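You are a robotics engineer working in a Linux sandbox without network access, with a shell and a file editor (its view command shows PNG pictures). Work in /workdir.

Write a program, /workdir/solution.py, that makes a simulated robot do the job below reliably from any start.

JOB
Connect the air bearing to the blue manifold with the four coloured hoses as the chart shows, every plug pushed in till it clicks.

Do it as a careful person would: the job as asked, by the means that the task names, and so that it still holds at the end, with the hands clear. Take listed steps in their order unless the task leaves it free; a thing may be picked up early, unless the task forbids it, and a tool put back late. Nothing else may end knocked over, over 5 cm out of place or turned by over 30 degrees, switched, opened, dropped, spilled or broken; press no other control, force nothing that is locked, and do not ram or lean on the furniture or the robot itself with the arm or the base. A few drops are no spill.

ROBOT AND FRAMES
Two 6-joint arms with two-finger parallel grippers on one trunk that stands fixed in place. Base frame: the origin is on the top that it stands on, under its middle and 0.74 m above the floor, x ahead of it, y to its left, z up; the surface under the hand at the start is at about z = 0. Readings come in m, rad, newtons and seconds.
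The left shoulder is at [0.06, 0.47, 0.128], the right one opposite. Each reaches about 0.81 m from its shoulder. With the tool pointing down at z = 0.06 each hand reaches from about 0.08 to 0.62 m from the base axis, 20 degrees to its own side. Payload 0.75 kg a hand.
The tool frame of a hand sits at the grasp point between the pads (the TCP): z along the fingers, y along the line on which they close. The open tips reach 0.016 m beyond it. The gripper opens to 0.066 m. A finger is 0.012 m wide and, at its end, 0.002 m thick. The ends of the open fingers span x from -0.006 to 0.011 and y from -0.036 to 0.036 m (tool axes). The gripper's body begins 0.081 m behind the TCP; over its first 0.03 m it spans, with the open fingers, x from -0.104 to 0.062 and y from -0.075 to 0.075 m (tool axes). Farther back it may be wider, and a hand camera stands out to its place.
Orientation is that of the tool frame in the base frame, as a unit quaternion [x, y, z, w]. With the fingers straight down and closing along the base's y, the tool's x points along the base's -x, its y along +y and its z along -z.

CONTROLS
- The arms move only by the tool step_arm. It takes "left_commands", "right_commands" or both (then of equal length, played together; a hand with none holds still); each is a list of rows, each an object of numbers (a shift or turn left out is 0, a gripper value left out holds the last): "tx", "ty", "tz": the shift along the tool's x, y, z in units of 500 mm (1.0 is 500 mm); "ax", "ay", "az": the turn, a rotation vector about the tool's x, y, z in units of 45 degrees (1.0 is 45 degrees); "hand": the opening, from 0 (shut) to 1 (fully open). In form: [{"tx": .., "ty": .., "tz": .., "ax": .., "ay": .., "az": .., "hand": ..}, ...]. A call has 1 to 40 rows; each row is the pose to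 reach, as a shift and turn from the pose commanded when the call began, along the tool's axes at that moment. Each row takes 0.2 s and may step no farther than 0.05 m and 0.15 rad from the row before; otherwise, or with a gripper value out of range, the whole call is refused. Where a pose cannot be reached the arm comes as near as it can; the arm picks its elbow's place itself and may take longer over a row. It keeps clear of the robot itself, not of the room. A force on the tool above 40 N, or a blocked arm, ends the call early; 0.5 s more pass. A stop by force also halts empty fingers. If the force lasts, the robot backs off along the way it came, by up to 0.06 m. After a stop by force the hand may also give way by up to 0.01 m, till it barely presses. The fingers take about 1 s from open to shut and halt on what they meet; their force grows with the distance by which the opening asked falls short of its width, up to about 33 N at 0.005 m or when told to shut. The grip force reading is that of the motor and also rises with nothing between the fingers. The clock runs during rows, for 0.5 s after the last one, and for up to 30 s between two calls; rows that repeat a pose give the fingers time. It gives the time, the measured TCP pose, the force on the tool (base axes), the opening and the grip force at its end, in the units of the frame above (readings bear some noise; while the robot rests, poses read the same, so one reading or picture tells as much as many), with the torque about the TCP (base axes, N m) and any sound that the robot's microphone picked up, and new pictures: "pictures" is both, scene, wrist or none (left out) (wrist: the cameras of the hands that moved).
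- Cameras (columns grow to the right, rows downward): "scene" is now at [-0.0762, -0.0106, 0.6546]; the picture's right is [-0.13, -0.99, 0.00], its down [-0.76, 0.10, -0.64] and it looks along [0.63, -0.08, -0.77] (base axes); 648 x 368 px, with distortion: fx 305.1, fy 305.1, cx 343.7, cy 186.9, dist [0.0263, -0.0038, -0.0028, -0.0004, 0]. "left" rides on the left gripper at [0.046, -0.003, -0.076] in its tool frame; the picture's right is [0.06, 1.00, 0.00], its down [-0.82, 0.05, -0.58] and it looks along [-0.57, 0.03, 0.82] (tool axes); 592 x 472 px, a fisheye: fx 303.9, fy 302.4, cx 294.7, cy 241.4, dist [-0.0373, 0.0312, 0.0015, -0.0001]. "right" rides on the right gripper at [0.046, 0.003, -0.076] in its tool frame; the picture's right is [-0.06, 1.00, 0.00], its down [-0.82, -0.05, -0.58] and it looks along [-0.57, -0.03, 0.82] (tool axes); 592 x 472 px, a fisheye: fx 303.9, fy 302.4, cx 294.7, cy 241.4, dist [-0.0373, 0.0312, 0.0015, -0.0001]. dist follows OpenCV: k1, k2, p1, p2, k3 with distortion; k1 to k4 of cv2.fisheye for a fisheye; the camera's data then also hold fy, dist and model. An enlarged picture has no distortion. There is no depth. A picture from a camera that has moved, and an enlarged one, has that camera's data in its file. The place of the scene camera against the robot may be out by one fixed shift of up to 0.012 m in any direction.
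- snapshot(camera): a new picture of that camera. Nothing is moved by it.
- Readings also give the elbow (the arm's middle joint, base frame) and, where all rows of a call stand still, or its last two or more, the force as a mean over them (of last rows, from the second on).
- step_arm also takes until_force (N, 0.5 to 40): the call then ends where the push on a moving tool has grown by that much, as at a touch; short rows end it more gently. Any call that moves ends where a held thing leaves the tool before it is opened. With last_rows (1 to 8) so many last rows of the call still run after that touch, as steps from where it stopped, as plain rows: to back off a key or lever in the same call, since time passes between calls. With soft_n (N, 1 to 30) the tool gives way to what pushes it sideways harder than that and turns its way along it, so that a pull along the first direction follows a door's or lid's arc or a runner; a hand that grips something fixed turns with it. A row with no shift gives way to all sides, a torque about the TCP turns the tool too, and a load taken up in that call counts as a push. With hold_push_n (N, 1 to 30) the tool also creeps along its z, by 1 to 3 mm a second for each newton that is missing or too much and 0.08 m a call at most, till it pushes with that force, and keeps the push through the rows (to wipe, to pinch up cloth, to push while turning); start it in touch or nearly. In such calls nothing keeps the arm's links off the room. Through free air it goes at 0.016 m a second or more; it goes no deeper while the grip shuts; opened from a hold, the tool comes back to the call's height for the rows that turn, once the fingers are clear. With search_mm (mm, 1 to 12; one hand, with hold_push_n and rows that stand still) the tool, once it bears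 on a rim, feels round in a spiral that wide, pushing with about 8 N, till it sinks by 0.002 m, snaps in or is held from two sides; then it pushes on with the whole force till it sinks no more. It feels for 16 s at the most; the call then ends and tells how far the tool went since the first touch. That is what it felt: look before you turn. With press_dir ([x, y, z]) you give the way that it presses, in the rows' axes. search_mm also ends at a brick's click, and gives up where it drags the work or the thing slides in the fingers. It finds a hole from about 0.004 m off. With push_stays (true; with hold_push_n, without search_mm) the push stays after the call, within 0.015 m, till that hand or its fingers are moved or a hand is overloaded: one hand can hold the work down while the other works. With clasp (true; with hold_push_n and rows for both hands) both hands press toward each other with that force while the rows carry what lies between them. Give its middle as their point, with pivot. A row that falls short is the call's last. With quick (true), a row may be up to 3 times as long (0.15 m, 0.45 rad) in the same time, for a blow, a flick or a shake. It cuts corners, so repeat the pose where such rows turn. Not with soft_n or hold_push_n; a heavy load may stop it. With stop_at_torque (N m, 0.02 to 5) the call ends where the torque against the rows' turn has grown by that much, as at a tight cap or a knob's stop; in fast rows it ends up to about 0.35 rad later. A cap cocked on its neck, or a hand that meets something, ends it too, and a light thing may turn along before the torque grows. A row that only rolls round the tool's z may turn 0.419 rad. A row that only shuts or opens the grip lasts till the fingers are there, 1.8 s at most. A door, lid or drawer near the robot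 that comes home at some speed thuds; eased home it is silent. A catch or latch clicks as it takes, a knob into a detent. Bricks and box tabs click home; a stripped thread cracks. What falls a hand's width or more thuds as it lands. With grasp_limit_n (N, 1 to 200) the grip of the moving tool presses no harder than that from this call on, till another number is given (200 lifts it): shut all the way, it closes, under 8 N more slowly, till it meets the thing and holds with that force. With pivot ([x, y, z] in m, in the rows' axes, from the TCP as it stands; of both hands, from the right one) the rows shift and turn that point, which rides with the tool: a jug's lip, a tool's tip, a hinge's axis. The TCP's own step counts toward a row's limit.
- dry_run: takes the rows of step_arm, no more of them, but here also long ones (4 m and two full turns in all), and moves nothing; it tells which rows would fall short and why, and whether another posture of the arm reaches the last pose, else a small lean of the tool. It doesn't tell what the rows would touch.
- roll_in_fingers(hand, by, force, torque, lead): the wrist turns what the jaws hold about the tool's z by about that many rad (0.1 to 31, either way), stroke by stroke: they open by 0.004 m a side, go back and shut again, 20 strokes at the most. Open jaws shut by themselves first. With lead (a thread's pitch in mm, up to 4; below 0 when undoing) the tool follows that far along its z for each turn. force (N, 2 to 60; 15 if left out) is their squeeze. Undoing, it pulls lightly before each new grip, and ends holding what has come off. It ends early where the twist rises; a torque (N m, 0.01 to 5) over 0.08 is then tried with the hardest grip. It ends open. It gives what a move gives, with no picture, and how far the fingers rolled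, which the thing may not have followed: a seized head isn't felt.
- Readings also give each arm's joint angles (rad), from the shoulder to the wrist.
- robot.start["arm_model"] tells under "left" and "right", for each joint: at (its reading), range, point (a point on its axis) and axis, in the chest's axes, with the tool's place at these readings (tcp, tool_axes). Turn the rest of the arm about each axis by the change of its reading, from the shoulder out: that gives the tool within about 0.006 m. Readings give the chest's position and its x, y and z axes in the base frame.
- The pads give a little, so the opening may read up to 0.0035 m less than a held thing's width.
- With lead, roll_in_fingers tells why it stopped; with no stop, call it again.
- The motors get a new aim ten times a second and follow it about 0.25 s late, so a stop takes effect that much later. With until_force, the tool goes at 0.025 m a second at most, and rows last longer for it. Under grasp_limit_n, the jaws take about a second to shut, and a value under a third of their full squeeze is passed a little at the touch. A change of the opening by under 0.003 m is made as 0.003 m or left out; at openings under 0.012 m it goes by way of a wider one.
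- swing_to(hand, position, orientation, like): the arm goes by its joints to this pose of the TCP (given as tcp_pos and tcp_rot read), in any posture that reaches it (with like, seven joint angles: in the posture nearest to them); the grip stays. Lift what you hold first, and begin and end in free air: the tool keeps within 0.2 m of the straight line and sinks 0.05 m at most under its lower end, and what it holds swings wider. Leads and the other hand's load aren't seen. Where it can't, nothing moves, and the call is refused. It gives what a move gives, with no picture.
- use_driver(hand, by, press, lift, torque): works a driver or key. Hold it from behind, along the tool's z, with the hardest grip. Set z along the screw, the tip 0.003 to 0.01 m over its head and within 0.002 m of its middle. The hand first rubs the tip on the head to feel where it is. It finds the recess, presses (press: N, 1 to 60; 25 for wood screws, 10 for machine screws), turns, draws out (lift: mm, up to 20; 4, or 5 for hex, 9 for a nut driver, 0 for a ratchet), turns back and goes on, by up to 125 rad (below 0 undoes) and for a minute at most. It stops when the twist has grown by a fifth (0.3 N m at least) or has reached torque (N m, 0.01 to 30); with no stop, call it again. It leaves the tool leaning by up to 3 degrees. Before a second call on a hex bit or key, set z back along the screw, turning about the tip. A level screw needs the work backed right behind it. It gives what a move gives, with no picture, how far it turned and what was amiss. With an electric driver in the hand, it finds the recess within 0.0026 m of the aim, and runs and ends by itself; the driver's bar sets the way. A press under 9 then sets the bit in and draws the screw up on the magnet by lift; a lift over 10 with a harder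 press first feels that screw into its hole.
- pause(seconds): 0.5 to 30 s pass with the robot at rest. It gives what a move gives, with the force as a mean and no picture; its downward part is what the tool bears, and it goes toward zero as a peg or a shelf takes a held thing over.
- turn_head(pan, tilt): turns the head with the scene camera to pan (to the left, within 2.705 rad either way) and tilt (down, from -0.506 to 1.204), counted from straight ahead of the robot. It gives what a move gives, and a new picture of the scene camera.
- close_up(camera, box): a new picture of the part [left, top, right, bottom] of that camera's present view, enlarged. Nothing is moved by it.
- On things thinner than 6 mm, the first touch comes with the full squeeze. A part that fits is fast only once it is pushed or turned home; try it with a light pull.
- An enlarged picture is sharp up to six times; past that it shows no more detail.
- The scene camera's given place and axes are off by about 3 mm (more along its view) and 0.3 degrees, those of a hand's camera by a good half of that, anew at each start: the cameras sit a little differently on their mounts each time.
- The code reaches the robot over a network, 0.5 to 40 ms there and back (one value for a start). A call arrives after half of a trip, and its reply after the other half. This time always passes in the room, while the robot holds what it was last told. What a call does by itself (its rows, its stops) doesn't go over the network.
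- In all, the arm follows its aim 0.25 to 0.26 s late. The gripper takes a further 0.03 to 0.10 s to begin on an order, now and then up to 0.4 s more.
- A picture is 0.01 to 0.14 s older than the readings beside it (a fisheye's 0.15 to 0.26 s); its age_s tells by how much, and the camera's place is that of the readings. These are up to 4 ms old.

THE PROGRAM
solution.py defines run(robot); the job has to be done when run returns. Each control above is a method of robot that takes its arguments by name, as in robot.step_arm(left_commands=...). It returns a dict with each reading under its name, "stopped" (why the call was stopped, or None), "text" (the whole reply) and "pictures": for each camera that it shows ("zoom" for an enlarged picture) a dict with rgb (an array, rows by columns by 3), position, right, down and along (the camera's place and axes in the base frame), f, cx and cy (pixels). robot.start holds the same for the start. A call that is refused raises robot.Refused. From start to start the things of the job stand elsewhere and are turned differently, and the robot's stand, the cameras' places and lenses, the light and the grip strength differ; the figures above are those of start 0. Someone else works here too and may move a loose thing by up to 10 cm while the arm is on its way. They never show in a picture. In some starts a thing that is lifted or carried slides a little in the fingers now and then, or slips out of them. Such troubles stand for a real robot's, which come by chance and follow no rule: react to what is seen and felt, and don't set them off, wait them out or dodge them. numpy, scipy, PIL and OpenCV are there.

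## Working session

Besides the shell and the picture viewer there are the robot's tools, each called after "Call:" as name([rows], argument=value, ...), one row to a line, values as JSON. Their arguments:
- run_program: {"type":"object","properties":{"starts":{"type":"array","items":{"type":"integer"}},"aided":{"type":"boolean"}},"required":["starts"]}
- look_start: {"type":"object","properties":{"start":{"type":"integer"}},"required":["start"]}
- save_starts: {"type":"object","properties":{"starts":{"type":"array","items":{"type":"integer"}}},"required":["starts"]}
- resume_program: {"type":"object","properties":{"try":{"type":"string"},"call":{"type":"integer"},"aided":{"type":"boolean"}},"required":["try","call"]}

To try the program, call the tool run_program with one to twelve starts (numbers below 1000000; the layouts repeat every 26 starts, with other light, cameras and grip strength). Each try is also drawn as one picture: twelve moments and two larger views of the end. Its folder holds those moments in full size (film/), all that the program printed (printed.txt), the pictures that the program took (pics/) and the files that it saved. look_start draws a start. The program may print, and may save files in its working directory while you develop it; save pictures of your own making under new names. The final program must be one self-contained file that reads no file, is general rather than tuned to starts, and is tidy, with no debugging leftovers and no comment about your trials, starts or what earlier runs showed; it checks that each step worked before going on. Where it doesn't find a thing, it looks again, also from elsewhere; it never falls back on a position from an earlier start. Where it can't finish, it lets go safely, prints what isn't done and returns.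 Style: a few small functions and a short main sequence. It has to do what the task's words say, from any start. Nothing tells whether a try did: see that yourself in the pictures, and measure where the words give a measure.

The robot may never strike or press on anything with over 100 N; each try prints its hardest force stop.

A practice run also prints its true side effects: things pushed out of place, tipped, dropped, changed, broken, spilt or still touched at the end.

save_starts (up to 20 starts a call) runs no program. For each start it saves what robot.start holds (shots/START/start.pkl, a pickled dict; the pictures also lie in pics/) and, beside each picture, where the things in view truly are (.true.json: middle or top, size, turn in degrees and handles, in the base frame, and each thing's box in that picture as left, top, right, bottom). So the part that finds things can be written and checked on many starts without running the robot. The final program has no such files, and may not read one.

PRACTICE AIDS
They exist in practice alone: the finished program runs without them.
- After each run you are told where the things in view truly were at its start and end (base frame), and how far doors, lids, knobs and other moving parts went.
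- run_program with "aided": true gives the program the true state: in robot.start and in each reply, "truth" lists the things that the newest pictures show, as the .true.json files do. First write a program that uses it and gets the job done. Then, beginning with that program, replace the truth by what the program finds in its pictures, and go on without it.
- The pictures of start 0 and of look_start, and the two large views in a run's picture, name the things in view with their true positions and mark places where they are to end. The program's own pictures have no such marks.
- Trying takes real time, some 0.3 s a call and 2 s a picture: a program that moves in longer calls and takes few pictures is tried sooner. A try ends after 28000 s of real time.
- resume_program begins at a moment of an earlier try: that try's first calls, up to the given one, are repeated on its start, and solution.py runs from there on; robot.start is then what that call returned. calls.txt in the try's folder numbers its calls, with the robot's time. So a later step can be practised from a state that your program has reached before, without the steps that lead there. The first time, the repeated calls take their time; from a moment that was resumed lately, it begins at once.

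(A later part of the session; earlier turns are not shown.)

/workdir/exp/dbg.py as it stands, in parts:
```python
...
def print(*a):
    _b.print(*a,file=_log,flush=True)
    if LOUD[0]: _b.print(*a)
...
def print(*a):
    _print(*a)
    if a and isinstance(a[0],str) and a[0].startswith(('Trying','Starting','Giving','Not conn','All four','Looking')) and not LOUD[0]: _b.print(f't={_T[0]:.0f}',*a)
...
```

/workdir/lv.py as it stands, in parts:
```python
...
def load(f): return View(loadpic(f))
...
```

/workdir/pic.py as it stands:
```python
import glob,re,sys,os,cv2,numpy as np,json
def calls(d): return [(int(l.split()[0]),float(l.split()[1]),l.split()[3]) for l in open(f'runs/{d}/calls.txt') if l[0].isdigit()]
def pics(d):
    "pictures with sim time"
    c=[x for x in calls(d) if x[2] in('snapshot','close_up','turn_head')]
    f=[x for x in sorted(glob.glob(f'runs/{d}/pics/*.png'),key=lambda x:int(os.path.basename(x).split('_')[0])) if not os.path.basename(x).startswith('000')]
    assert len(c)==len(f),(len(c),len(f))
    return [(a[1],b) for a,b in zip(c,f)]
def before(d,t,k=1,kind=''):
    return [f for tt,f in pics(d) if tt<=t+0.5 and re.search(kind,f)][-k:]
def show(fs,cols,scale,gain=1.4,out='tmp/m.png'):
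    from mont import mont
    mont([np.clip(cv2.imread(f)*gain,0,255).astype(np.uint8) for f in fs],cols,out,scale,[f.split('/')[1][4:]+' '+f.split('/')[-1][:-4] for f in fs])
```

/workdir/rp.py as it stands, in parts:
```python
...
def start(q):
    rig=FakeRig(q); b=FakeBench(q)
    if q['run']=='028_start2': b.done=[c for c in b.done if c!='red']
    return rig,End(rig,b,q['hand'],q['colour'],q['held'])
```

View /workdir/tmp/m.png

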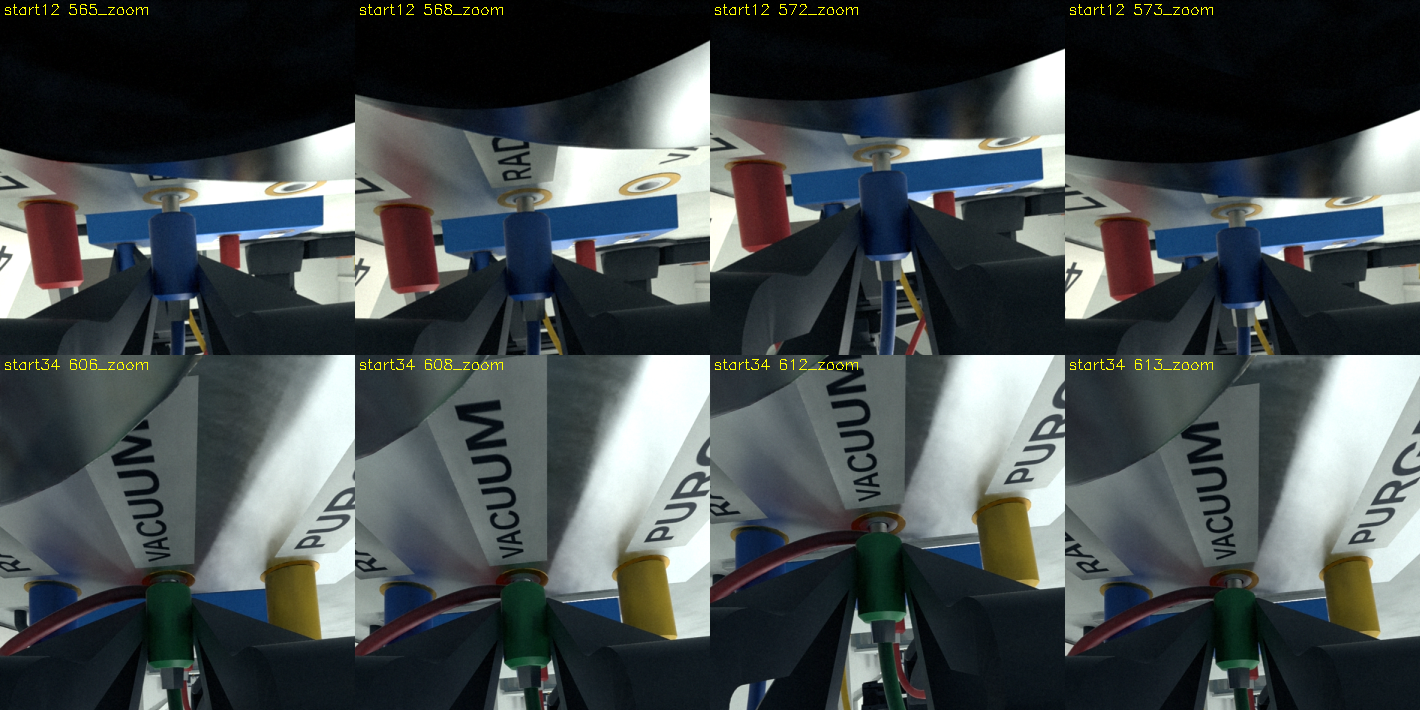

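```bash
cd /workdir && python3 -c "
import json,glob
for s in (12,8,0):
    f=sorted(glob.glob(f'shots/{s}/pics/*scene*.true.json'))
    if not f: print(s, 'none'); continue
    t=json.load(open(f[0]))
    for e in (t if isinstance(t,list) else t.get('things',t)):
        if 'plug' not in e['name'] : print(s,{k:v for k,v in e.items() if k!='box'})
" | cut -c1-260 | head -40; cat th.py; python3 th.py 032 | tail -50 | cut -c1-200
```

```text
12 {'name': 'blue test hose', 'centre': [0.331, 0.223, 0.004], 'corners': [[0.379, 0.166, 0.008], [0.345, 0.267, 0.003], [0.293, 0.262, 0.003], [0.317, 0.149, 0.008]], 'top_z': 0.008}
12 {'name': 'yellow test hose', 'centre': [0.15, -0.289, 0.004], 'corners': [[0.19, -0.319, 0.003], [0.142, -0.214, 0.008], [0.087, -0.248, 0.008], [0.152, -0.343, 0.003]], 'top_z': 0.008}
12 {'name': 'red test hose', 'centre': [0.234, 0.224, 0.004], 'corners': [[0.277, 0.244, 0.003], [0.237, 0.277, 0.003], [0.172, 0.183, 0.008], [0.226, 0.15, 0.008]], 'top_z': 0.008}
12 {'name': 'green test hose', 'centre': [0.302, -0.401, 0.004], 'corners': [[0.361, -0.355, 0.008], [0.304, -0.326, 0.008], [0.264, -0.434, 0.003], [0.297, -0.457, 0.003]], 'top_z': 0.008}
12 {'name': 'hose chart', 'centre': [0.544, -0.062, 0.133], 'size': [0.42, 0.193, 0.265], 'yaw': -95.0, 'tilt': 0, 'foot_top_z': [0.0, 0.265]}
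8 {'name': 'blue test hose', 'centre': [0.369, 0.256, 0.004], 'corners': [[0.409, 0.28, 0.003], [0.366, 0.31, 0.003], [0.311, 0.209, 0.008], [0.368, 0.181, 0.008]], 'top_z': 0.008}
8 {'name': 'yellow test hose', 'centre': [0.115, -0.3, 0.004], 'corners': [[0.134, -0.346, 0.003], [0.145, -0.231, 0.008], [0.081, -0.233, 0.008], [0.09, -0.348, 0.003]], 'top_z': 0.008}
8 {'name': 'red test hose', 'centre': [0.22, 0.053, 0.027], 'corners': [[0.266, 0.051, 0.052], [0.203, 0.091, 0.021], [0.142, 0.048, 0.008], [0.238, 0.009, 0.022]], 'top_z': 0.052}
8 {'name': 'green test hose', 'centre': [0.349, -0.361, 0.004], 'corners': [[0.383, -0.294, 0.008], [0.319, -0.292, 0.008], [0.325, -0.403, 0.003], [0.369, -0.413, 0.003]], 'top_z': 0.008}
8 {'name': 'hose chart', 'centre': [0.529, -0.03, 0.133], 'size': [0.42, 0.193, 0.265], 'yaw': -92.0, 'tilt': 0, 'foot_top_z': [0.0, 0.265]}
0 {'name': 'blue test hose', 'centre': [0.381, 0.255, 0.006], 'corners': [[0.444, 0.223, 0.008], [0.367, 0.301, 0.003], [0.33, 0.271, 0.008], [0.41, 0.189, 0.009]], 'top_z': 0.009}
0 {'name': 'yellow test hose', 'centre': [0.245, -0.347, 0.004], 'corners': [[0.275, -0.387, 0.003], [0.257, -0.273, 0.008], [0.196, -0.29, 0.008], [0.233, -0.399, 0.003]], 'top_z': 0.008}
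0 {'name': 'red test hose', 'centre': [0.312, 0.272, 0.006], 'corners': [[0.349, 0.301, 0.008], [0.302, 0.324, 0.005], [0.259, 0.218, 0.008], [0.324, 0.197, 0.008]], 'top_z': 0.008}
0 {'name': 'green test hose', 'centre': [0.389, -0.305, 0.004], 'corners': [[0.432, -0.244, 0.008], [0.368, -0.233, 0.008], [0.362, -0.348, 0.003], [0.401, -0.359, 0.003]], 'top_z': 0.008}
0 {'name': 'hose chart', 'centre': [0.617, -0.01, 0.133], 'size': [0.42, 0.193, 0.265], 'yaw': -88.0, 'tilt': 0, 'foot_top_z': [0.0, 0.265]}
import sys,re,glob
from plog import nums
for d in sorted(glob.glob(f'runs/{sys.argv[1]}_start*')):
    L=open(d+'/log.txt').read().split('\n'); seq=[]; col=''
    for i,l in enumerate(L):
        w=l.split()
        if l.startswith('====='): col=w[1]; seq=[]
        if w[:1]==['pic']: P=w[1]
        if w[:1]==['held_plug']: seq=[]; n=nums(l); lean=n[6]
        if w[:1]==['find_plug']:
            n=nums(l)
            if n[2]>0.08: seq.append((P,n))
        if w[:1]==['grip'] and seq:
            n=seq[0][1]
            print(d[9:],col,w[1][0],'p'+seq[0][0],f'L{lean:.0f} dx {(n[0]-.25)*1000:.0f} y {n[1]*1000:.0f} z {n[2]*1000:.0f} ax {n[3]:.2f} {n[4]:.2f} n{len(seq)} ymoves',[int(s[1][7]) for s in seq[2:]],'op',w[2]); seq=[]
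        if l.startswith('Trying') and 'expected' in l: print(d[9:],col,'p'+P,f'L{lean:.0f} NOTFOUND',len(seq)); seq=[]
start23 yellow l p68 L91 dx -41 y -11 z 263 ax 0.04 -0.27 n4 ymoves [0, 1] op 0.0146
start23 yellow r p75 L49 dx 22 y 19 z 217 ax 0.06 0.29 n4 ymoves [-1, -1] op 0.0144
start23 blue r p126 L89 dx -42 y 6 z 241 ax -0.00 0.22 n4 ymoves [0, -1] op 0.0146
start23 blue l p133 L47 dx 14 y -21 z 230 ax 0.10 -0.29 n4 ymoves [1, 0] op 0.0146
start23 green l p189 L94 dx -42 y -12 z 266 ax 0.05 -0.27 n4 ymoves [1, 1] op 0.0144
start23 green r p196 L49 dx 25 y 25 z 218 ax -0.06 0.23 n6 ymoves [-1, -1, 0, 0] op 0.0144
start23 green r p205 L49 dx 22 y 23 z 215 ax 0.01 0.31 n4 ymoves [-1, 0] op 0.0144
start24 red r p10 L95 dx 33 y 12 z 245 ax -0.08 0.21 n4 ymoves [-1, 0] op 0.0148
start24 red l p17 L48 dx -31 y -33 z 235 ax -0.01 -0.29 n4 ymoves [2, 1] op 0.014
start24 yellow l p72 L90 dx 41 y -18 z 260 ax -0.07 -0.25 n4 ymoves [2, 0] op 0.0144
start24 yellow r p79 L48 dx -33 y 29 z 222 ax -0.06 0.28 n6 ymoves [0, -1, -1, 0] op 0.0144
start24 blue r p133 L88 dx -49 y 8 z 239 ax -0.01 0.24 n4 ymoves [-1, 0] op 0.0148
start24 blue l p140 L47 dx 19 y -31 z 243 ax -0.00 -0.26 n4 ymoves [1, 0] op 0.0137
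start24 green l p198 L90 dx -52 y -14 z 272 ax 0.05 -0.27 n4 ymoves [1, 0] op 0.0137
start24 green r p205 L48 dx 21 y 22 z 213 ax -0.04 0.29 n4 ymoves [-1, 0] op 0.0144
start34 red r p10 L86 dx -71 y 33 z 249 ax -0.23 0.26 n4 ymoves [0, -1] op 0.0144
start34 red l p17 L51 dx -36 y -35 z 199 ax 0.10 -0.32 n6 ymoves [0, 1, 0, 0] op 0.0146
start34 yellow l p76 L88 dx -68 y -9 z 259 ax 0.09 -0.20 n4 ymoves [1, 1] op 0.0146
start34 yellow r p83 L48 dx 5 y 21 z 217 ax 0.06 0.26 n4 ymoves [-3, 0] op 0.0144
start34 blue r p132 L86 dx -56 y -2 z 231 ax 0.02 0.19 n4 ymoves [-1, 0] op 0.0144
start34 blue l p139 L47 dx -1 y -25 z 219 ax 0.07 -0.28 n4 ymoves [1, 0] op 0.0146
start34 green l p197 L89 dx 29 y -21 z 262 ax -0.07 -0.19 n4 ymoves [1, 1] op 0.0146
start34 green r p204 L49 dx -41 y 26 z 201 ax -0.06 0.20 n4 ymoves [-3, -1] op 0.0148
start44 red r p14 L85 dx -41 y 25 z 283 ax -0.05 0.32 n4 ymoves [-1, 0] op 0.0145
start44 red l p21 L48 dx -12 y -22 z 209 ax 0.09 -0.26 n6 ymoves [0, 2, 2, 0] op 0.0121
start44 yellow l p81 L94 dx -55 y -3 z 241 ax 0.05 -0.24 n4 ymoves [2, 1] op 0.0145
start44 yellow r p88 L48 dx 27 y 15 z 228 ax -0.01 0.37 n5 ymoves [-2, -1, 0] op 0.0147
start44 blue r p141 L88 dx 54 y 23 z 274 ax -0.17 0.23 n4 ymoves [-1, -1] op 0.0145
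start44 blue l p148 L46 dx -46 y -27 z 213 ax -0.00 -0.20 n4 ymoves [-1, 1] op 0.0134
start44 green l p209 L95 dx -58 y -7 z 236 ax 0.05 -0.20 n4 ymoves [1, 0] op 0.0141
start44 green r p216 L49 dx 32 y 27 z 227 ax -0.08 0.27 n4 ymoves [-3, -2] op 0.0147
start5 red r p10 L88 dx 42 y 24 z 251 ax -0.10 0.14 n6 ymoves [-1, -1, 0, 0] op 0.0146
start5 red l p19 L48 dx -34 y -29 z 205 ax -0.00 -0.20 n4 ymoves [0, 0] op 0.0146
start5 yellow l p71 L90 dx -52 y -19 z 233 ax 0.04 -0.23 n4 ymoves [1, 0] op 0.0146
start5 yellow r p78 L48 dx 17 y 30 z 221 ax 0.09 0.25 n4 ymoves [0, -1] op 0.0146
start5 blue r p126 L87 dx -50 y 22 z 251 ax 0.01 0.26 n4 ymoves [0, -1] op 0.0146
start5 blue l p133 L47 dx 16 y -30 z 203 ax 0.04 -0.17 n4 ymoves [0, 1] op 0.0143
start5 green l p194 L93 dx 27 y -20 z 250 ax -0.04 -0.31 n4 ymoves [0, 1] op 0.0146
start5 green r p201 L49 dx -26 y 33 z 215 ax -0.06 0.13 n4 ymoves [4, -1] op 0.0143
start9 red r p9 L85 dx 45 y 21 z 245 ax -0.01 0.20 n6 ymoves [1, 0, 2, -1] op 0.0145
start9 red l p18 L49 dx -34 y -24 z 224 ax -0.06 -0.24 n6 ymoves [1, 1, 0, 0] op 0.0143
start9 red r p27 L47 dx -17 y 17 z 214 ax 0.07 0.26 n4 ymoves [-1, 0] op 0.0146
start9 red l p34 L44 dx -20 y -24 z 209 ax -0.07 -0.26 n4 ymoves [1, 0] op 0.015
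start9 yellow l p87 L89 dx -59 y -10 z 242 ax 0.05 -0.23 n5 ymoves [1, 1, 0] op 0.0145
start9 yellow r p95 L49 dx 13 y 17 z 215 ax 0.13 0.26 n4 ymoves [-2, 0] op 0.0145
start9 blue r p156 L87 dx 50 y 19 z 250 ax -0.06 0.15 n6 ymoves [1, 1, 1, 0] op 0.0146
start9 blue l p165 L63 dx -35 y -23 z 233 ax -0.04 -0.25 n4 ymoves [4, 0] op 0.0145
start9 blue r p233 L51 dx -9 y 20 z 213 ax 0.07 0.23 n4 ymoves [0, 0] op 0.0146
start9 green l p295 L90 dx -65 y -11 z 246 ax 0.07 -0.22 n4 ymoves [1, 1] op 0.0146
start9 green r p302 L49 dx 18 y 18 z 204 ax 0.07 0.26 n4 ymoves [-2, 0] op 0.0145
```

```bash
cd /workdir && for r in 031 032; do for d in runs/${r}_start*; do python3 plog.py ${d#runs/} | grep "held:" | grep -o "[lr]\[L[0-9]* a[-0-9]* r[-0-9]* z[-0-9]*[ NO]*\]" | grep -v "L[89][0-9]" | uniq | tr '\n' ' '; echo $d; done; done
```

```text
r[L48 a7 r-6 z6] r[L47 a8 r-6 z6] r[L48 a8 r-5 z6] l[L48 a9 r3 z6] r[L49 a8 r-5 z6] l[L49 a6 r2 z4] l[L49 a8 r2 z4] r[L48 a3 r-5 z3] r[L52 a6 r-6 z7] r[L51 a7 r-6 z7] l[L49 a4 r-1 z5] r[L51 a6 r-5 z7] l[L48 a8 r2 z4] l[L47 a10 r2 z4] l[L49 a8 r1 z5] l[L48 a11 r1 z4] r[L49 a9 r-2 z3] runs/031_start0
r[L48 a5 r-2 z5] r[L48 a5 r-1 z4] r[L49 a4 r0 z6] l[L48 a7 r6 z5] r[L48 a5 r0 z4] l[L49 a6 r5 z5] l[L48 a7 r5 z4] l[L48 a7 r4 z4] r[L47 a-3 r5 z15 NO] l[L49 a7 r4 z4] l[L48 a6 r4 z4] r[L50 a6 r4 z3] r[L46 a7 r2 z6] l[L49 a2 r4 z1] r[L45 a8 r2 z5] l[L49 a9 r6 z5] l[L49 a10 r6 z4] l[L50 a9 r3 z5] l[L49 a10 r3 z3] r[L49 a8 r6 z3] runs/031_start1
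r[L47 a10 r4 z4] r[L47 a10 r2 z4] l[L48 a6 r6 z5] r[L47 a10 r2 z3] l[L49 a8 r-6 z5] l[L48 a10 r-6 z4] l[L49 a8 r-5 z5] l[L49 a8 r-4 z5] l[L50 a9 r-4 z5] l[L50 a11 r-4 z4] r[L47 a4 r-4 z23 NO] l[L54 a11 r-4 z4] l[L50 a11 r-3 z5] r[L48 a0 r-5 z21 NO] l[L54 a11 r-3 z5] l[L51 a11 r-3 z5] r[L48 a-0 r-12 z25 NO] l[L50 a11 r-3 z5] l[L51 a11 r-3 z5] r[L46 a4 r-3 z22 NO] l[L50 a11 r-3 z5] l[L51 a11 r-3 z5] r[L47 a-2 r-11 z26 NO] r[L44 a7 r-6 z5] r[L44 a7 r-5 z5] l[L50 a8 r-6 z5] r[L44 a8 r-5 z5] r[L47 a8 r5 z4] r[L47 a7 r5 z4] l[L48 a-6 r9 z19 NO] r[L47 a8 r5 z4] r[L47 a7 r4 z4] l[L48 a6 r-6 z4] r[L48 a7 r4 z4] l[L50 a5 r-6 z5] l[L49 a7 r-5 z4] l[L50 a5 r-4 z5] l[L50 a6 r-3 z6] l[L50 a8 r-3 z5] r[L50 a-9 r-12 z22 NO] l[L50 a7 r-3 z5] l[L51 a5 r-2 z6] l[L51 a8 r-2 z5] r[L57 a9 r-3 z3 NO] l[L51 a8 r-2 z6] l[L51 a8 r-2 z5] r[L54 a5 r-1 z13] runs/031_start18
r[L48 a8 r-6 z4] r[L48 a8 r-5 z5] l[L49 a-6 r-15 z20 NO] r[L48 a8 r-5 z4] r[L48 a9 r-5 z5] r[L49 a8 r-4 z4] l[L48 a8 r6 z6] r[L49 a9 r-4 z4] l[L49 a6 r6 z5] l[L49 a8 r5 z5] l[L50 a8 r5 z5] r[L51 a7 r0 z8] r[L46 a8 r-4 z5] r[L46 a9 r-4 z6] r[L47 a8 r-3 z6] l[L48 a1 r3 z3 NO] r[L47 a9 r-3 z5] r[L47 a9 r-3 z6] l[L48 a7 r6 z5] r[L47 a9 r-3 z6] l[L48 a5 r-6 z5] l[L47 a6 r-5 z5] l[L47 a7 r-5 z4] r[L50 a10 r-6 z4] runs/031_start2
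r[L48 a6 r-2 z5] r[L48 a7 r-1 z5] r[L50 a6 r-1 z6] l[L49 a6 r2 z6] r[L48 a7 r-1 z4] l[L48 a6 r-2 z4] l[L47 a7 r-2 z4] l[L47 a6 r-1 z4] r[L48 a10 r-5 z1] r[L50 a-2 r2 z4 NO] r[L64 a6 r-1 z7 NO] r[L50 a-2 r1 z4 NO] r[L51 a-2 r1 z5 NO] l[L47 a2 r2 z16 NO] r[L69 a-0 r1 z6 NO] l[L46 a4 r2 z15 NO] l[L46 a4 r1 z15 NO] r[L50 a1 r1 z8 NO] r[L49 a2 r1 z6] l[L50 a6 r4 z5] r[L48 a3 r1 z6] l[L49 a6 r3 z4] l[L49 a7 r2 z4] l[L49 a7 r2 z3] r[L48 a8 r0 z4] runs/031_start3
r[L46 a7 r-4 z7] r[L46 a8 r-4 z7] r[L47 a7 r-3 z7] l[L48 a7 r3 z5] r[L46 a8 r-3 z7] l[L48 a7 r4 z6] l[L48 a8 r3 z5] l[L48 a8 r3 z4] r[L49 a8 r5 z6] r[L47 a6 r5 z4] r[L48 a6 r4 z5] r[L51 a5 r3 z5] l[L48 a-3 r7 z16 NO] r[L50 a6 r2 z4] r[L50 a6 r2 z5] l[L47 a1 r2 z14 NO] r[L50 a7 r2 z5] r[L54 a6 r0 z6] l[L48 a-3 r6 z16 NO] r[L54 a6 r0 z5] r[L56 a6 r0 z6 NO] r[L58 a5 r0 z6 NO] r[L60 a5 r0 z6 NO] l[L47 a0 r5 z16 NO] r[L60 a6 r0 z6 NO] l[L47 a1 r4 z15 NO] l[L47 a1 r4 z14 NO] r[L49 a6 r2 z6] l[L47 a7 r3 z5] l[L47 a8 r2 z4] l[L48 a8 r2 z4] r[L48 a4 r2 z5] l[L48 a8 r-3 z6] l[L47 a9 r-3 z4] l[L48 a9 r-2 z4] r[L48 a7 r-4 z6] runs/031_start4
r[L48 a7 r-6 z5] r[L47 a8 r-5 z4] r[L48 a7 r-1 z5] l[L48 a8 r4 z5] r[L47 a8 r-2 z4] l[L49 a5 r2 z5] l[L48 a6 r2 z5] l[L48 a7 r1 z5] r[L47 a7 r5 z5] r[L47 a7 r5 z4] r[L47 a7 r2 z4] l[L50 a-7 r13 z16 NO] r[L47 a7 r2 z3] r[L57 a8 r3 z1 NO] r[L48 a7 r1 z3] r[L48 a8 r1 z4] r[L50 a8 r1 z4] l[L48 a-7 r13 z15 NO] r[L60 a8 r2 z3 NO] l[L52 a-7 r10 z15 NO] r[L42 a6 r5 z4] r[L42 a5 r4 z4] l[L48 a4 r3 z4] r[L44 a5 r4 z3] l[L49 a4 r2 z4] l[L49 a6 r2 z4] l[L50 a4 r-1 z4] l[L49 a6 r-1 z3] r[L47 a7 r-6 z5] runs/031_start6
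r[L48 a8 r6 z5] r[L47 a9 r5 z5] l[L49 a6 r3 z5] r[L47 a9 r5 z5] l[L50 a6 r3 z4] l[L52 a7 r3 z4] l[L49 a7 r3 z4] r[L48 a7 r5 z4] r[L49 a8 r-5 z5] r[L49 a9 r-5 z5] l[L49 a8 r-3 z4] r[L49 a8 r-4 z5] l[L50 a5 r1 z5] l[L64 a7 r-1 z3 NO] l[L50 a5 r1 z6] l[L50 a6 r1 z5] l[L49 a8 r1 z4] r[L47 a7 r5 z4] runs/031_start8
l[L100 a1 r-0 z6 NO] r[L48 a9 r2 z6] r[L47 a9 r2 z6] l[L49 a10 r-4 z6] r[L47 a9 r2 z6] l[L50 a9 r4 z5] l[L50 a10 r4 z5] r[L45 a7 r-2 z6] r[L47 a9 r3 z6] r[L53 a9 r3 z6] l[L49 a7 r-3 z5] r[L46 a9 r2 z6] l[L49 a10 r-4 z6] l[L48 a11 r-4 z6] l[L48 a10 r-3 z6] r[L47 a7 r1 z6] runs/032_start10
r[L47 a6 r-1 z4 NO] r[L47 a7 r-1 z5] l[L49 a6 r-6 z4] r[L47 a7 r-1 z5] l[L48 a11 r-6 z8] l[L47 a11 r-6 z7] l[L47 a10 r-5 z7] r[L48 a8 r-1 z7] r[L47 a7 r1 z5] r[L47 a8 r1 z6] l[L47 a9 r-6 z7] r[L47 a8 r1 z5] l[L49 a10 r6 z8] l[L49 a11 r6 z7] l[L49 a11 r5 z7] r[L46 a8 r-1 z6] runs/032_start11
r[L48 a11 r4 z5] l[L49 a8 r-4 z7] r[L48 a11 r3 z5] l[L49 a5 r-2 z5 NO] l[L49 a5 r-2 z4 NO] l[L49 a5 r-1 z3 NO] r[L48 a8 r-7 z6] r[L48 a8 r-6 z6] l[L49 a10 r4 z7] r[L48 a8 r-6 z5] r[L53 a10 r7 z7] l[L47 a8 r-5 z6] r[L52 a10 r6 z7] l[L50 a9 r-6 z6] l[L49 a8 r-5 z4] r[L48 a9 r5 z6] runs/032_start12
r[L69 a2 r0 z8 NO] r[L67 a2 r0 z8 NO] r[L70 a1 r0 z8 NO] r[L71 a1 r0 z8 NO] r[L73 a0 r1 z9 NO] r[L75 a0 r0 z9 NO] r[L74 a0 r0 z9 NO] runs/032_start17
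r[L49 a9 r-2 z7] r[L49 a10 r-1 z7] l[L47 a9 r5 z7] r[L49 a10 r-1 z7] l[L50 a12 r-5 z8] l[L49 a12 r-5 z7] r[L49 a8 r-0 z7] r[L47 a9 r-1 z8] r[L47 a10 r-1 z8] l[L50 a9 r-6 z6] r[L46 a10 r-1 z8] l[L49 a9 r-6 z5] l[L49 a10 r-5 z5] l[L48 a9 r-5 z5] r[L48 a5 r-1 z5 NO] l[L49 a10 r-5 z6] l[L49 a10 r-5 z5] r[L46 a9 r-3 z6] runs/032_start23
r[L49 a8 r-6 z6] r[L48 a8 r-6 z6] l[L49 a8 r6 z6] r[L48 a8 r-6 z5] l[L48 a10 r7 z7] l[L48 a10 r6 z6] l[L49 a10 r6 z6] r[L48 a9 r-5 z6] r[L47 a9 r6 z6] l[L45 a10 r-5 z7] r[L47 a9 r6 z6] l[L48 a11 r-6 z7] l[L48 a10 r-5 z6] l[L50 a10 r-5 z5] r[L48 a9 r4 z7] runs/032_start24
r[L51 a9 r1 z6] l[L48 a8 r-1 z6] r[L51 a9 r1 z6] l[L48 a8 r-0 z6] l[L48 a10 r1 z6] l[L48 a10 r0 z6] r[L44 a11 r1 z8] r[L47 a9 r3 z6] r[L47 a9 r3 z5] l[L49 a11 r-1 z7] r[L47 a9 r2 z5] l[L49 a11 r1 z7] l[L49 a10 r1 z6] l[L48 a10 r1 z6] r[L46 a9 r-4 z6] runs/032_start34
r[L49 a9 r-5 z7] r[L48 a10 r-5 z7] l[L53 a8 r2 z3] r[L50 a10 r-4 z7] l[L48 a9 r-5 z8] l[L47 a9 r-5 z8] r[L49 a8 r4 z6] r[L46 a9 r-6 z6] r[L46 a10 r-5 z6] l[L50 a9 r4 z6] r[L47 a9 r-5 z6] l[L49 a11 r-8 z7] l[L49 a11 r-7 z6] r[L49 a10 r5 z7] runs/032_start44
r[L48 a8 r-5 z6] r[L48 a8 r-4 z6] l[L49 a11 r6 z7] r[L48 a8 r-4 z6] l[L49 a9 r-4 z7] l[L48 a9 r-3 z6] r[L50 a8 r4 z5] r[L48 a10 r6 z6] r[L47 a10 r6 z6] l[L50 a10 r-6 z6] r[L47 a10 r6 z6] l[L50 a8 r4 z6] l[L49 a8 r4 z5] l[L49 a8 r4 z4] r[L50 a9 r-3 z6] runs/032_start5
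r[L49 a3 r4 z4 NO] r[L49 a3 r3 z3 NO] l[L47 a6 r0 z6] r[L49 a3 r3 z3 NO] l[L47 a6 r1 z6] l[L47 a6 r1 z5 NO] r[L45 a8 r-5 z6] r[L44 a8 r-4 z6] l[L49 a9 r4 z7] r[L45 a8 r-4 z6] l[L49 a9 r-3 z6] l[L49 a9 r-3 z5] r[L47 a10 r3 z8] r[L52 a7 r6 z5] r[L63 a6 r5 z3 NO] l[L48 a9 r1 z7] r[L51 a7 r5 z4] l[L49 a8 r-0 z6] r[L63 a6 r2 z5 NO] l[L51 a8 r-0 z6] l[L49 a9 r-0 z6] r[L46 a9 r-7 z6] l[L49 a8 r-4 z5] l[L49 a9 r-3 z4] l[L49 a9 r-3 z5] r[L50 a7 r3 z7] runs/032_start9
```

```bash
cd /workdir && grep -h "survey" runs/032_start*/log.txt | sed 's/.*)} //' | python3 -c "
import sys,re
for l in sys.stdin:
    n=[float(x) for x in re.findall(r'-?\d+\.\d*(?:e-?\d+)?',l)]; print([round(x,3) for x in n])
"; python3 plog.py 032_start34 green; python3 -c "
from pic import *
b=pics('032_start34')
print([(i,t,f.split('/')[-1]) for i,(t,f) in enumerate(b) if 'zoom' not in f and i>200])
"
```

```text
[0.471, 0.021, 0.0, 0.287, 0.124, 0.036, 0.287, 0.004, 0.036]
[0.634, -0.225, 0.0, 0.428, -0.067, 0.036, 0.429, -0.187, 0.036]
[0.503, -0.024, 0.0, 0.335, 0.039, 0.036, 0.334, -0.081, 0.036]
[0.528, 0.01, 0.0, 0.334, 0.036, 0.036, 0.333, -0.083, 0.036]
[0.492, -0.024, 0.0, 0.332, 0.028, 0.036, 0.333, -0.093, 0.036]
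[0.521, -0.188, 0.0, 0.332, -0.06, 0.036, 0.332, -0.18, 0.036]
[0.491, 0.006, 0.0, 0.337, 0.039, 0.036, 0.337, -0.081, 0.036]
[0.545, 0.143, 0.0, 0.381, 0.088, 0.036, 0.382, -0.033, 0.036]
[0.486, -0.058, 0.0, 0.326, 0.085, 0.036, 0.326, -0.035, 0.036]
[0.552, 0.019, 0.0, 0.387, 0.095, 0.036, 0.386, -0.025, 0.036]

===== green t=332.6
 held: r[L89 a2 r1 z8 NO] l[L49 a11 r1 z7] r[L89 a2 r0 z8 NO] l[L49 a10 r1 z6] l[L48 a10 r1 z6] r[L46 a9 r-4 z6] LOCl[-12,1,-1] LOCr[-9,-8,-8]
 l t=391.4 E(2,-1,-4): (0,1,13|-0,-1|5,4) (0,-0,7|-0,0|5,5) (-0,-3,7|0,1|6,6) (3,-2,4|1,1|5,6) (1,0,2|0,1|6,6) (-0,0,-1|0,1|6,6) (-0,-1,-3|0,-2|6,5) F5 (-0,-2,-3|-0,-2|6,5) F6 (-0,-2,-6|-0,-2|6,5) F4 (-0,-1,-8|0,1|6,4)
 r t=402.4 E(-4,-0,3): (-1,-4,14|-0,2|7,4) (-2,0,6|-0,1|6,4) (-0,0,3|-0,-3|6,6) (0,0,1|0,-4|7,6) (2,2,-1|0,-3|7,7) (2,2,-1|0,-3|6,6) (0,0,-3|-0,-2|7,6) F-2 (-0,0,-3|0,-1|7,6) F2 (0,0,-3|1,-0|6,6) F4 (0,1,-3|0,1|6,6) F6 (-0,0,-3|-0,0|7,5) F9 (-0,0,-5|-0,0|7,6) F7 (0,0,-8|0,0|6,4)
 l t=415.2 E(0,-1,-4): (0,-0,-9|0,2|6,5) F8 (0,-1,-10|0,0|6,4) F13 (-0,-1,-11|-0,-1|6,3) F17 (-0,-1,-12|-0,-1|6,4) F19 (-0,-1,-12|-0,0|6,3) SNAP F16 LOCl[-12,-1,2] (0,-2,-16|0,-1|6,2) F-0 (0,1,-16|0,4|6,3)
 r t=423.9 E(-1,0,4): (0,0,-9|0,-0|7,5) F12 (0,0,-10|0,0|6,4) F15 (0,0,-11|0,1|7,3) F18 (0,0,-12|-0,0|7,3) F24 LOCr[-10,-4,-5] (0,-0,-12|-1,-3|7,2) F26 (0,-0,-12|-1,-2|7,2) F24 (0,-0,-13|-0,-2|7,2) F28 (0,-1,-13|0,-1|6,2) F27 LOCr[-11,-2,-4] (0,-1,-13|0,-1|6,2) F28 LOCr[-12,-2,-4] (-0,-0,-13|0,1|7,2) F27 LOCr[-11,-2,-4] (-0,-1,-13|-0,-0|7,2) F26 (0,-1,-13|-0,-2|6,3) F30 LOCr[-11,-2,-4] (-0,0,-13|0,2|7,2) F30 LOCr[-12,-2,-4] (0,1,-13|0,3|7,1) F32 LOCr[-11,-3,-4] (-0,-1,-13|-0,-1|6,2) F33 (0,-1,-13|-1,-3|7,2) F-16 (0,-2,-12|-0,-5|6,2)
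 held: r[L83 a1 r1 z6 NO]
t=450.3 p267  regrip right
 r t=450.3 E(0,0,4): (-1,-18,-3|-4,-35|4,3) F-0 (0,-19,-2|-1,-36|4,3)
t=452.6 p269  >> step_arm ['stopped in row 7 (right hand): the force on the tool passed its limit at 43 N (the readings are from after the stop); the commanded pose is now the measure
t=452.6 p269 Trying again: a move was stopped (stopped in row 7 (right hand): the force on the tool passed its limit at 43 N (the readings are from after the stop); the commanded pose
t=452.6 p269  >> step_arm ['stopped in row 3 (right hand): the force on the tool passed its limit at 49 N (the readings are from after the stop); the commanded pose is now the measure
t=452.6 p269 Trying again: a move was stopped (stopped in row 3 (right hand): the force on the tool passed its limit at 49 N (the readings are from after the stop); the commanded pose
t=462.1 p269  >> step_arm ['heard: thud, thud', 'stopped in row 7 (right hand): the held thing left the tool; the commanded pose is now the measured one']
t=462.1 p269 Starting over: a move was stopped (stopped in row 7 (right hand): the held thing left the tool; the commanded pose is now the measured one).
t=467.2 p269 Not connected: green
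[(204, 377.3, '490_right.png'), (205, 379.0, '492_right.png'), (206, 380.1, '494_right.png'), (207, 381.1, '496_right.png'), (210, 388.2, '503_left.png'), (211, 388.8, '504_right.png'), (241, 421.6, '565_left.png'), (248, 429.0, '577_right.png'), (253, 434.3, '586_right.png'), (255, 435.9, '589_right.png'), (257, 437.5, '593_right.png'), (260, 440.4, '598_right.png'), (262, 441.9, '601_right.png'), (264, 443.6, '604_right.png')]
```

View /workdir/runs/032_start34/film.png

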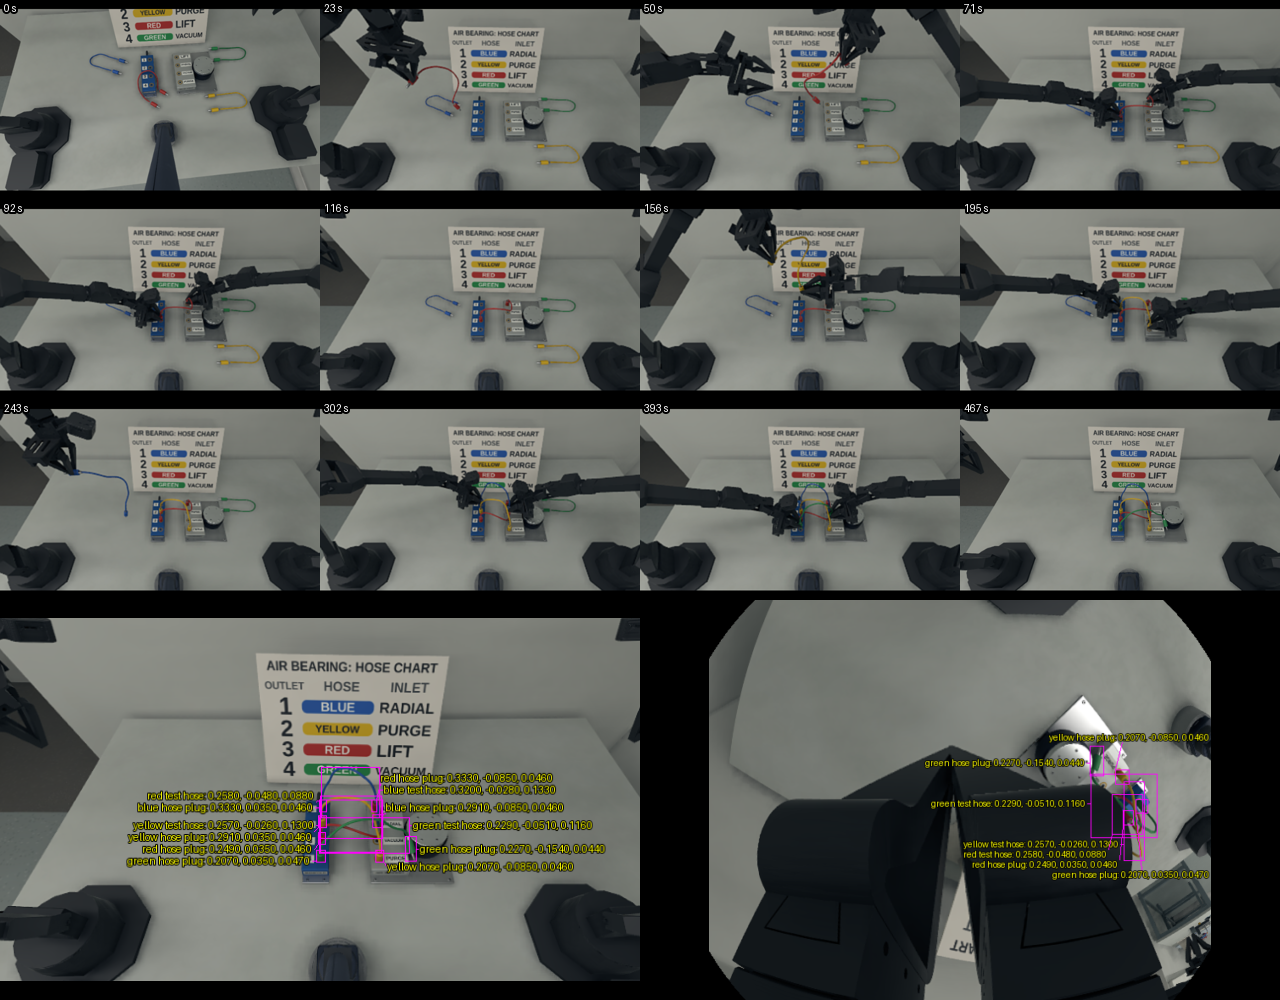

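```bash
cd /workdir && python3 -c "
from pic import *
b=pics('032_start34')
show([b[i][1] for i in (211,222,223,225,228,232,234,243)],4,0.6)"; sed -n 1,3p runs/032_start34/calls.txt; awk '$2>380 && $2<392' runs/032_start34/calls.txt | cut -c1-100
```

```text
1 1.9 s step_arm
2 3.1 s turn_head
3 3.2 s close_up
453 380.1 s snapshot
454 381.1 s step_arm
455 381.1 s snapshot
456 382.7 s step_arm
457 382.7 s close_up
458 383.0 s close_up
459 385.1 s step_arm
460 387.1 s step_arm
461 388.2 s step_arm
462 388.2 s snapshot
463 388.8 s snapshot
464 390.4 s step_arm
465 391.4 s step_arm
466 391.4 s close_up
```

View /workdir/tmp/m.png

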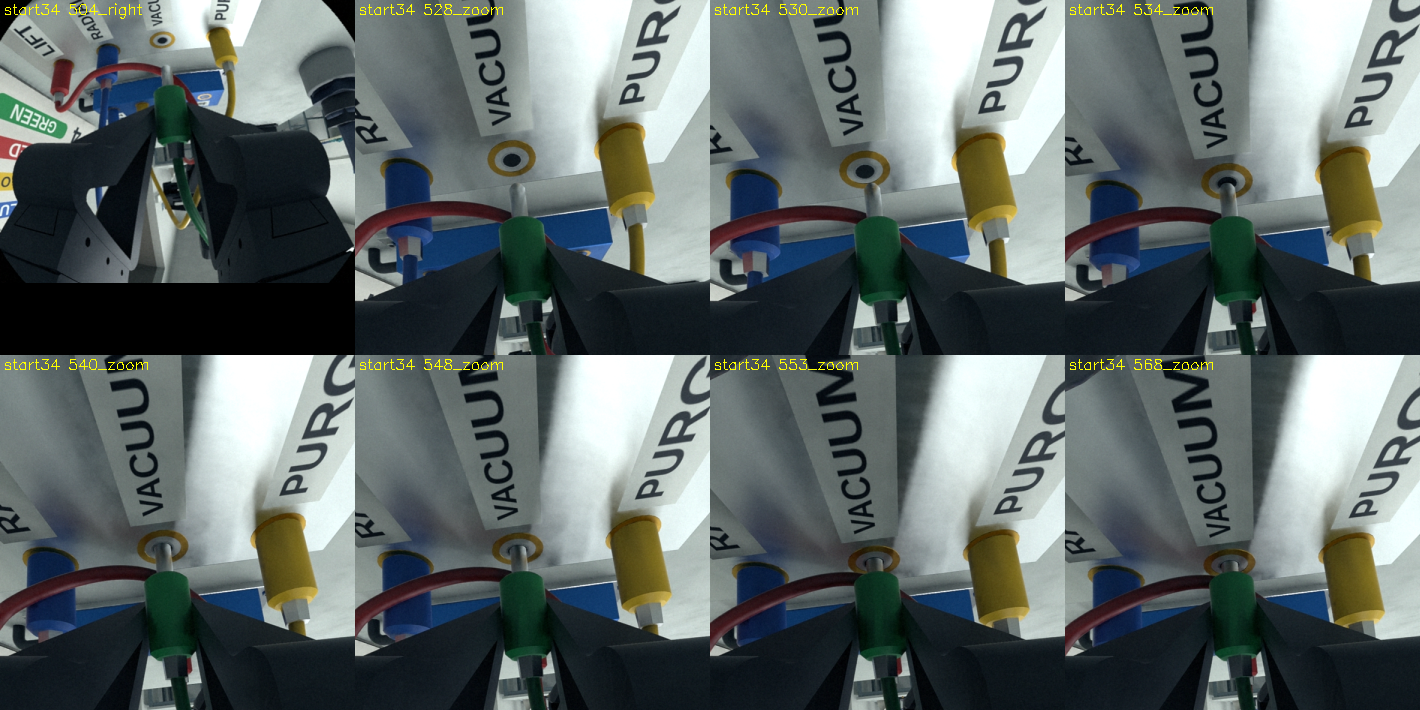

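```bash
cd /workdir && cat exp/fake.py; head -12 runs/032_start17/log.txt | cut -c1-250; python3 - <<'E'
import pickle,glob,numpy as np
for s in range(26):
    f=f'shots/{s}/start.pkl'
    try: d=pickle.load(open(f,'rb'))
    except Exception as e: print(s,'none'); continue
    print(s, d['left_tcp_pos'], np.round(d['left_joint angles'],2)[[1,3,5]], d['right_tcp_pos'], np.round(d['right_joint angles'],2)[[1,3,5]])
E
```

```text
def fake_bench(rig, x, y):
    b=Bench.__new__(Bench); b.sockets=np.array([[[x-PITCH*i,yy,SOCKET_Z] for i in range(4)] for yy in (y,y-0.12)])
    b.plan={'red': (2, 0), 'yellow': (1, 3), 'blue': (0, 1), 'green': (3, 2)}; b.chart=np.array([x+0.16,y-0.06,0]); b.errors={h:Pose() for h in SIDES}; b.scene=rig.look('scene'); return b
   >> step_arm ['stopped in row 12 (left hand): the arm was blocked; the commanded pose is now the measured one']
Starting over: a move was stopped (stopped in row 12 (left hand): the arm was blocked; the commanded pose is now the measured one).
   >> step_arm ['left hand out of reach, approached as far as the arm can: row 1 (row 1: joint 3, 5 at its end (1 is at the shoulder); short by 0.044 m and 0.035 rad)']
t=4.5 l [0.447 0.202 0.362] err [ 167.2 -247.7   42.4] 17.5° F [-7.2, 4.0, -12.9] op 0.066 q [0.08 2.21 0.13]
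t=4.5 r [ 0.281 -0.449  0.317] err [ 1.3  0.7 -3. ] 0.6° F [-0.1, 1.8, 0.5] op 0.066 q [ 0.    1.88 -0.61]
pic 0 None
pic 1 scene
pic 2 scene
    survey {'red': (2, 0), 'yellow': (1, 3), 'blue': (0, 1), 'green': (3, 2)} [0.528 0.01  0.   ] [[0.333993576481937, 0.03629532970764225, 0.0365], [0.3333012740146719, -0.0834729971292214, 0.0365]]
pic 3 scene
pic 4 scene
    choose_plug ('red', [0.136, 0.078], -54)
0 [0.3479, 0.0557, 0.2295] [0.62 0.65 1.9 ] [0.3114, -0.1649, 0.2306] [0.13 1.4  1.63]
1 [0.2796, 0.069, 0.2751] [0.42 0.82 1.92] [0.3463, -0.233, 0.2314] [0.05 1.5  1.61]
2 [0.3951, 0.4694, 0.2031] [-0.07  1.73  1.49] [0.3191, -0.3122, 0.3179] [-0.14  1.42  1.87]
3 [0.2818, 0.062, 0.268] [0.44 0.81 1.91] [0.3091, -0.1702, 0.2313] [0.11 1.42 1.62]
4 [0.3156, 0.1579, 0.2307] [0.16 1.36 1.64] [0.3351, -0.1083, 0.2304] [0.36 1.07 1.73]
5 [0.3433, 0.0776, 0.2297] [0.49 0.86 1.81] [0.2918, -0.1994, 0.3117] [0.04 1.24 1.88]
6 [0.3372, 0.1016, 0.2303] [0.39 1.03 1.74] [0.3421, -0.2394, 0.2574] [0.03 1.44 1.69]
7 [0.3971, 0.4697, 0.3046] [-0.03  1.35  1.84] [0.2991, -0.2926, 0.3097] [-0.16  1.48  1.84]
8 [0.3966, 0.4703, 0.2781] [-0.05  1.47  1.74] [0.3284, -0.2589, 0.2828] [-0.04  1.43  1.76]
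9 [0.2773, 0.079, 0.2692] [0.36 0.93 1.86] [0.3146, -0.16, 0.2638] [0.16 1.24 1.75]
10 [0.3335, 0.1155, 0.2617] [0.35 0.97 1.83] [0.3367, -0.104, 0.2304] [0.38 1.05 1.74]
11 [0.3966, 0.4711, 0.2775] [-0.05  1.47  1.74] [0.3775, -0.3919, 0.2834] [-0.08  1.48  1.76]
12 [0.3969, 0.4701, 0.2872] [-0.05  1.43  1.77] [0.3317, -0.3119, 0.2927] [-0.12  1.49  1.78]
13 [0.2877, 0.0119, 0.2297] [0.67 0.55 1.94] [0.2988, -0.2931, 0.3503] [-0.12  1.29  1.98]
14 [0.315, 0.158, 0.2314] [0.16 1.36 1.64] [0.3153, -0.1579, 0.2315] [0.16 1.36 1.64]
15 [0.3428, 0.0833, 0.2618] [0.52 0.71 1.93] [0.3415, -0.2398, 0.2319] [0.02 1.53 1.6 ]
16 [0.2848, 0.0448, 0.2647] [0.54 0.66 1.96] [0.3013, -0.1837, 0.2562] [0.07 1.4  1.7 ]
17 [0.2887, -0.0007, 0.226] [0.87 0.19 2.11] [0.3298, -0.3743, 0.275] [-0.22  1.66  1.72]
18 [0.2845, 0.0505, 0.2696] [0.52 0.68 1.96] [0.2906, -0.2009, 0.2944] [0.02 1.33 1.81]
19 [0.3969, 0.4707, 0.2775] [-0.06  1.47  1.74] [0.34, -0.4355, 0.2828] [-0.23  1.64  1.75]
20 [0.3969, 0.4699, 0.2826] [-0.05  1.45  1.76] [0.2912, -0.3725, 0.2892] [-0.33  1.71  1.78]
21 [0.2878, 0.0173, 0.2293] [0.64 0.61 1.91] [0.3982, -0.3366, 0.2639] [0.03 1.42 1.71]
22 [0.286, 0.0334, 0.2698] [0.65 0.44 2.07] [0.3732, -0.3214, 0.2805] [-0.02  1.42  1.75]
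23 [0.2879, 0.0109, 0.2293] [0.68 0.53 1.95] [0.3119, -0.2784, 0.2578] [-0.13  1.62  1.66]
24 [0.3955, 0.4698, 0.2035] [-0.07  1.73  1.49] [0.284, -0.3073, 0.3179] [-0.22  1.51  1.87]
25 [0.3459, 0.0661, 0.2298] [0.55 0.76 1.85] [0.324, -0.2637, 0.2655] [-0.07  1.52  1.7 ]
```

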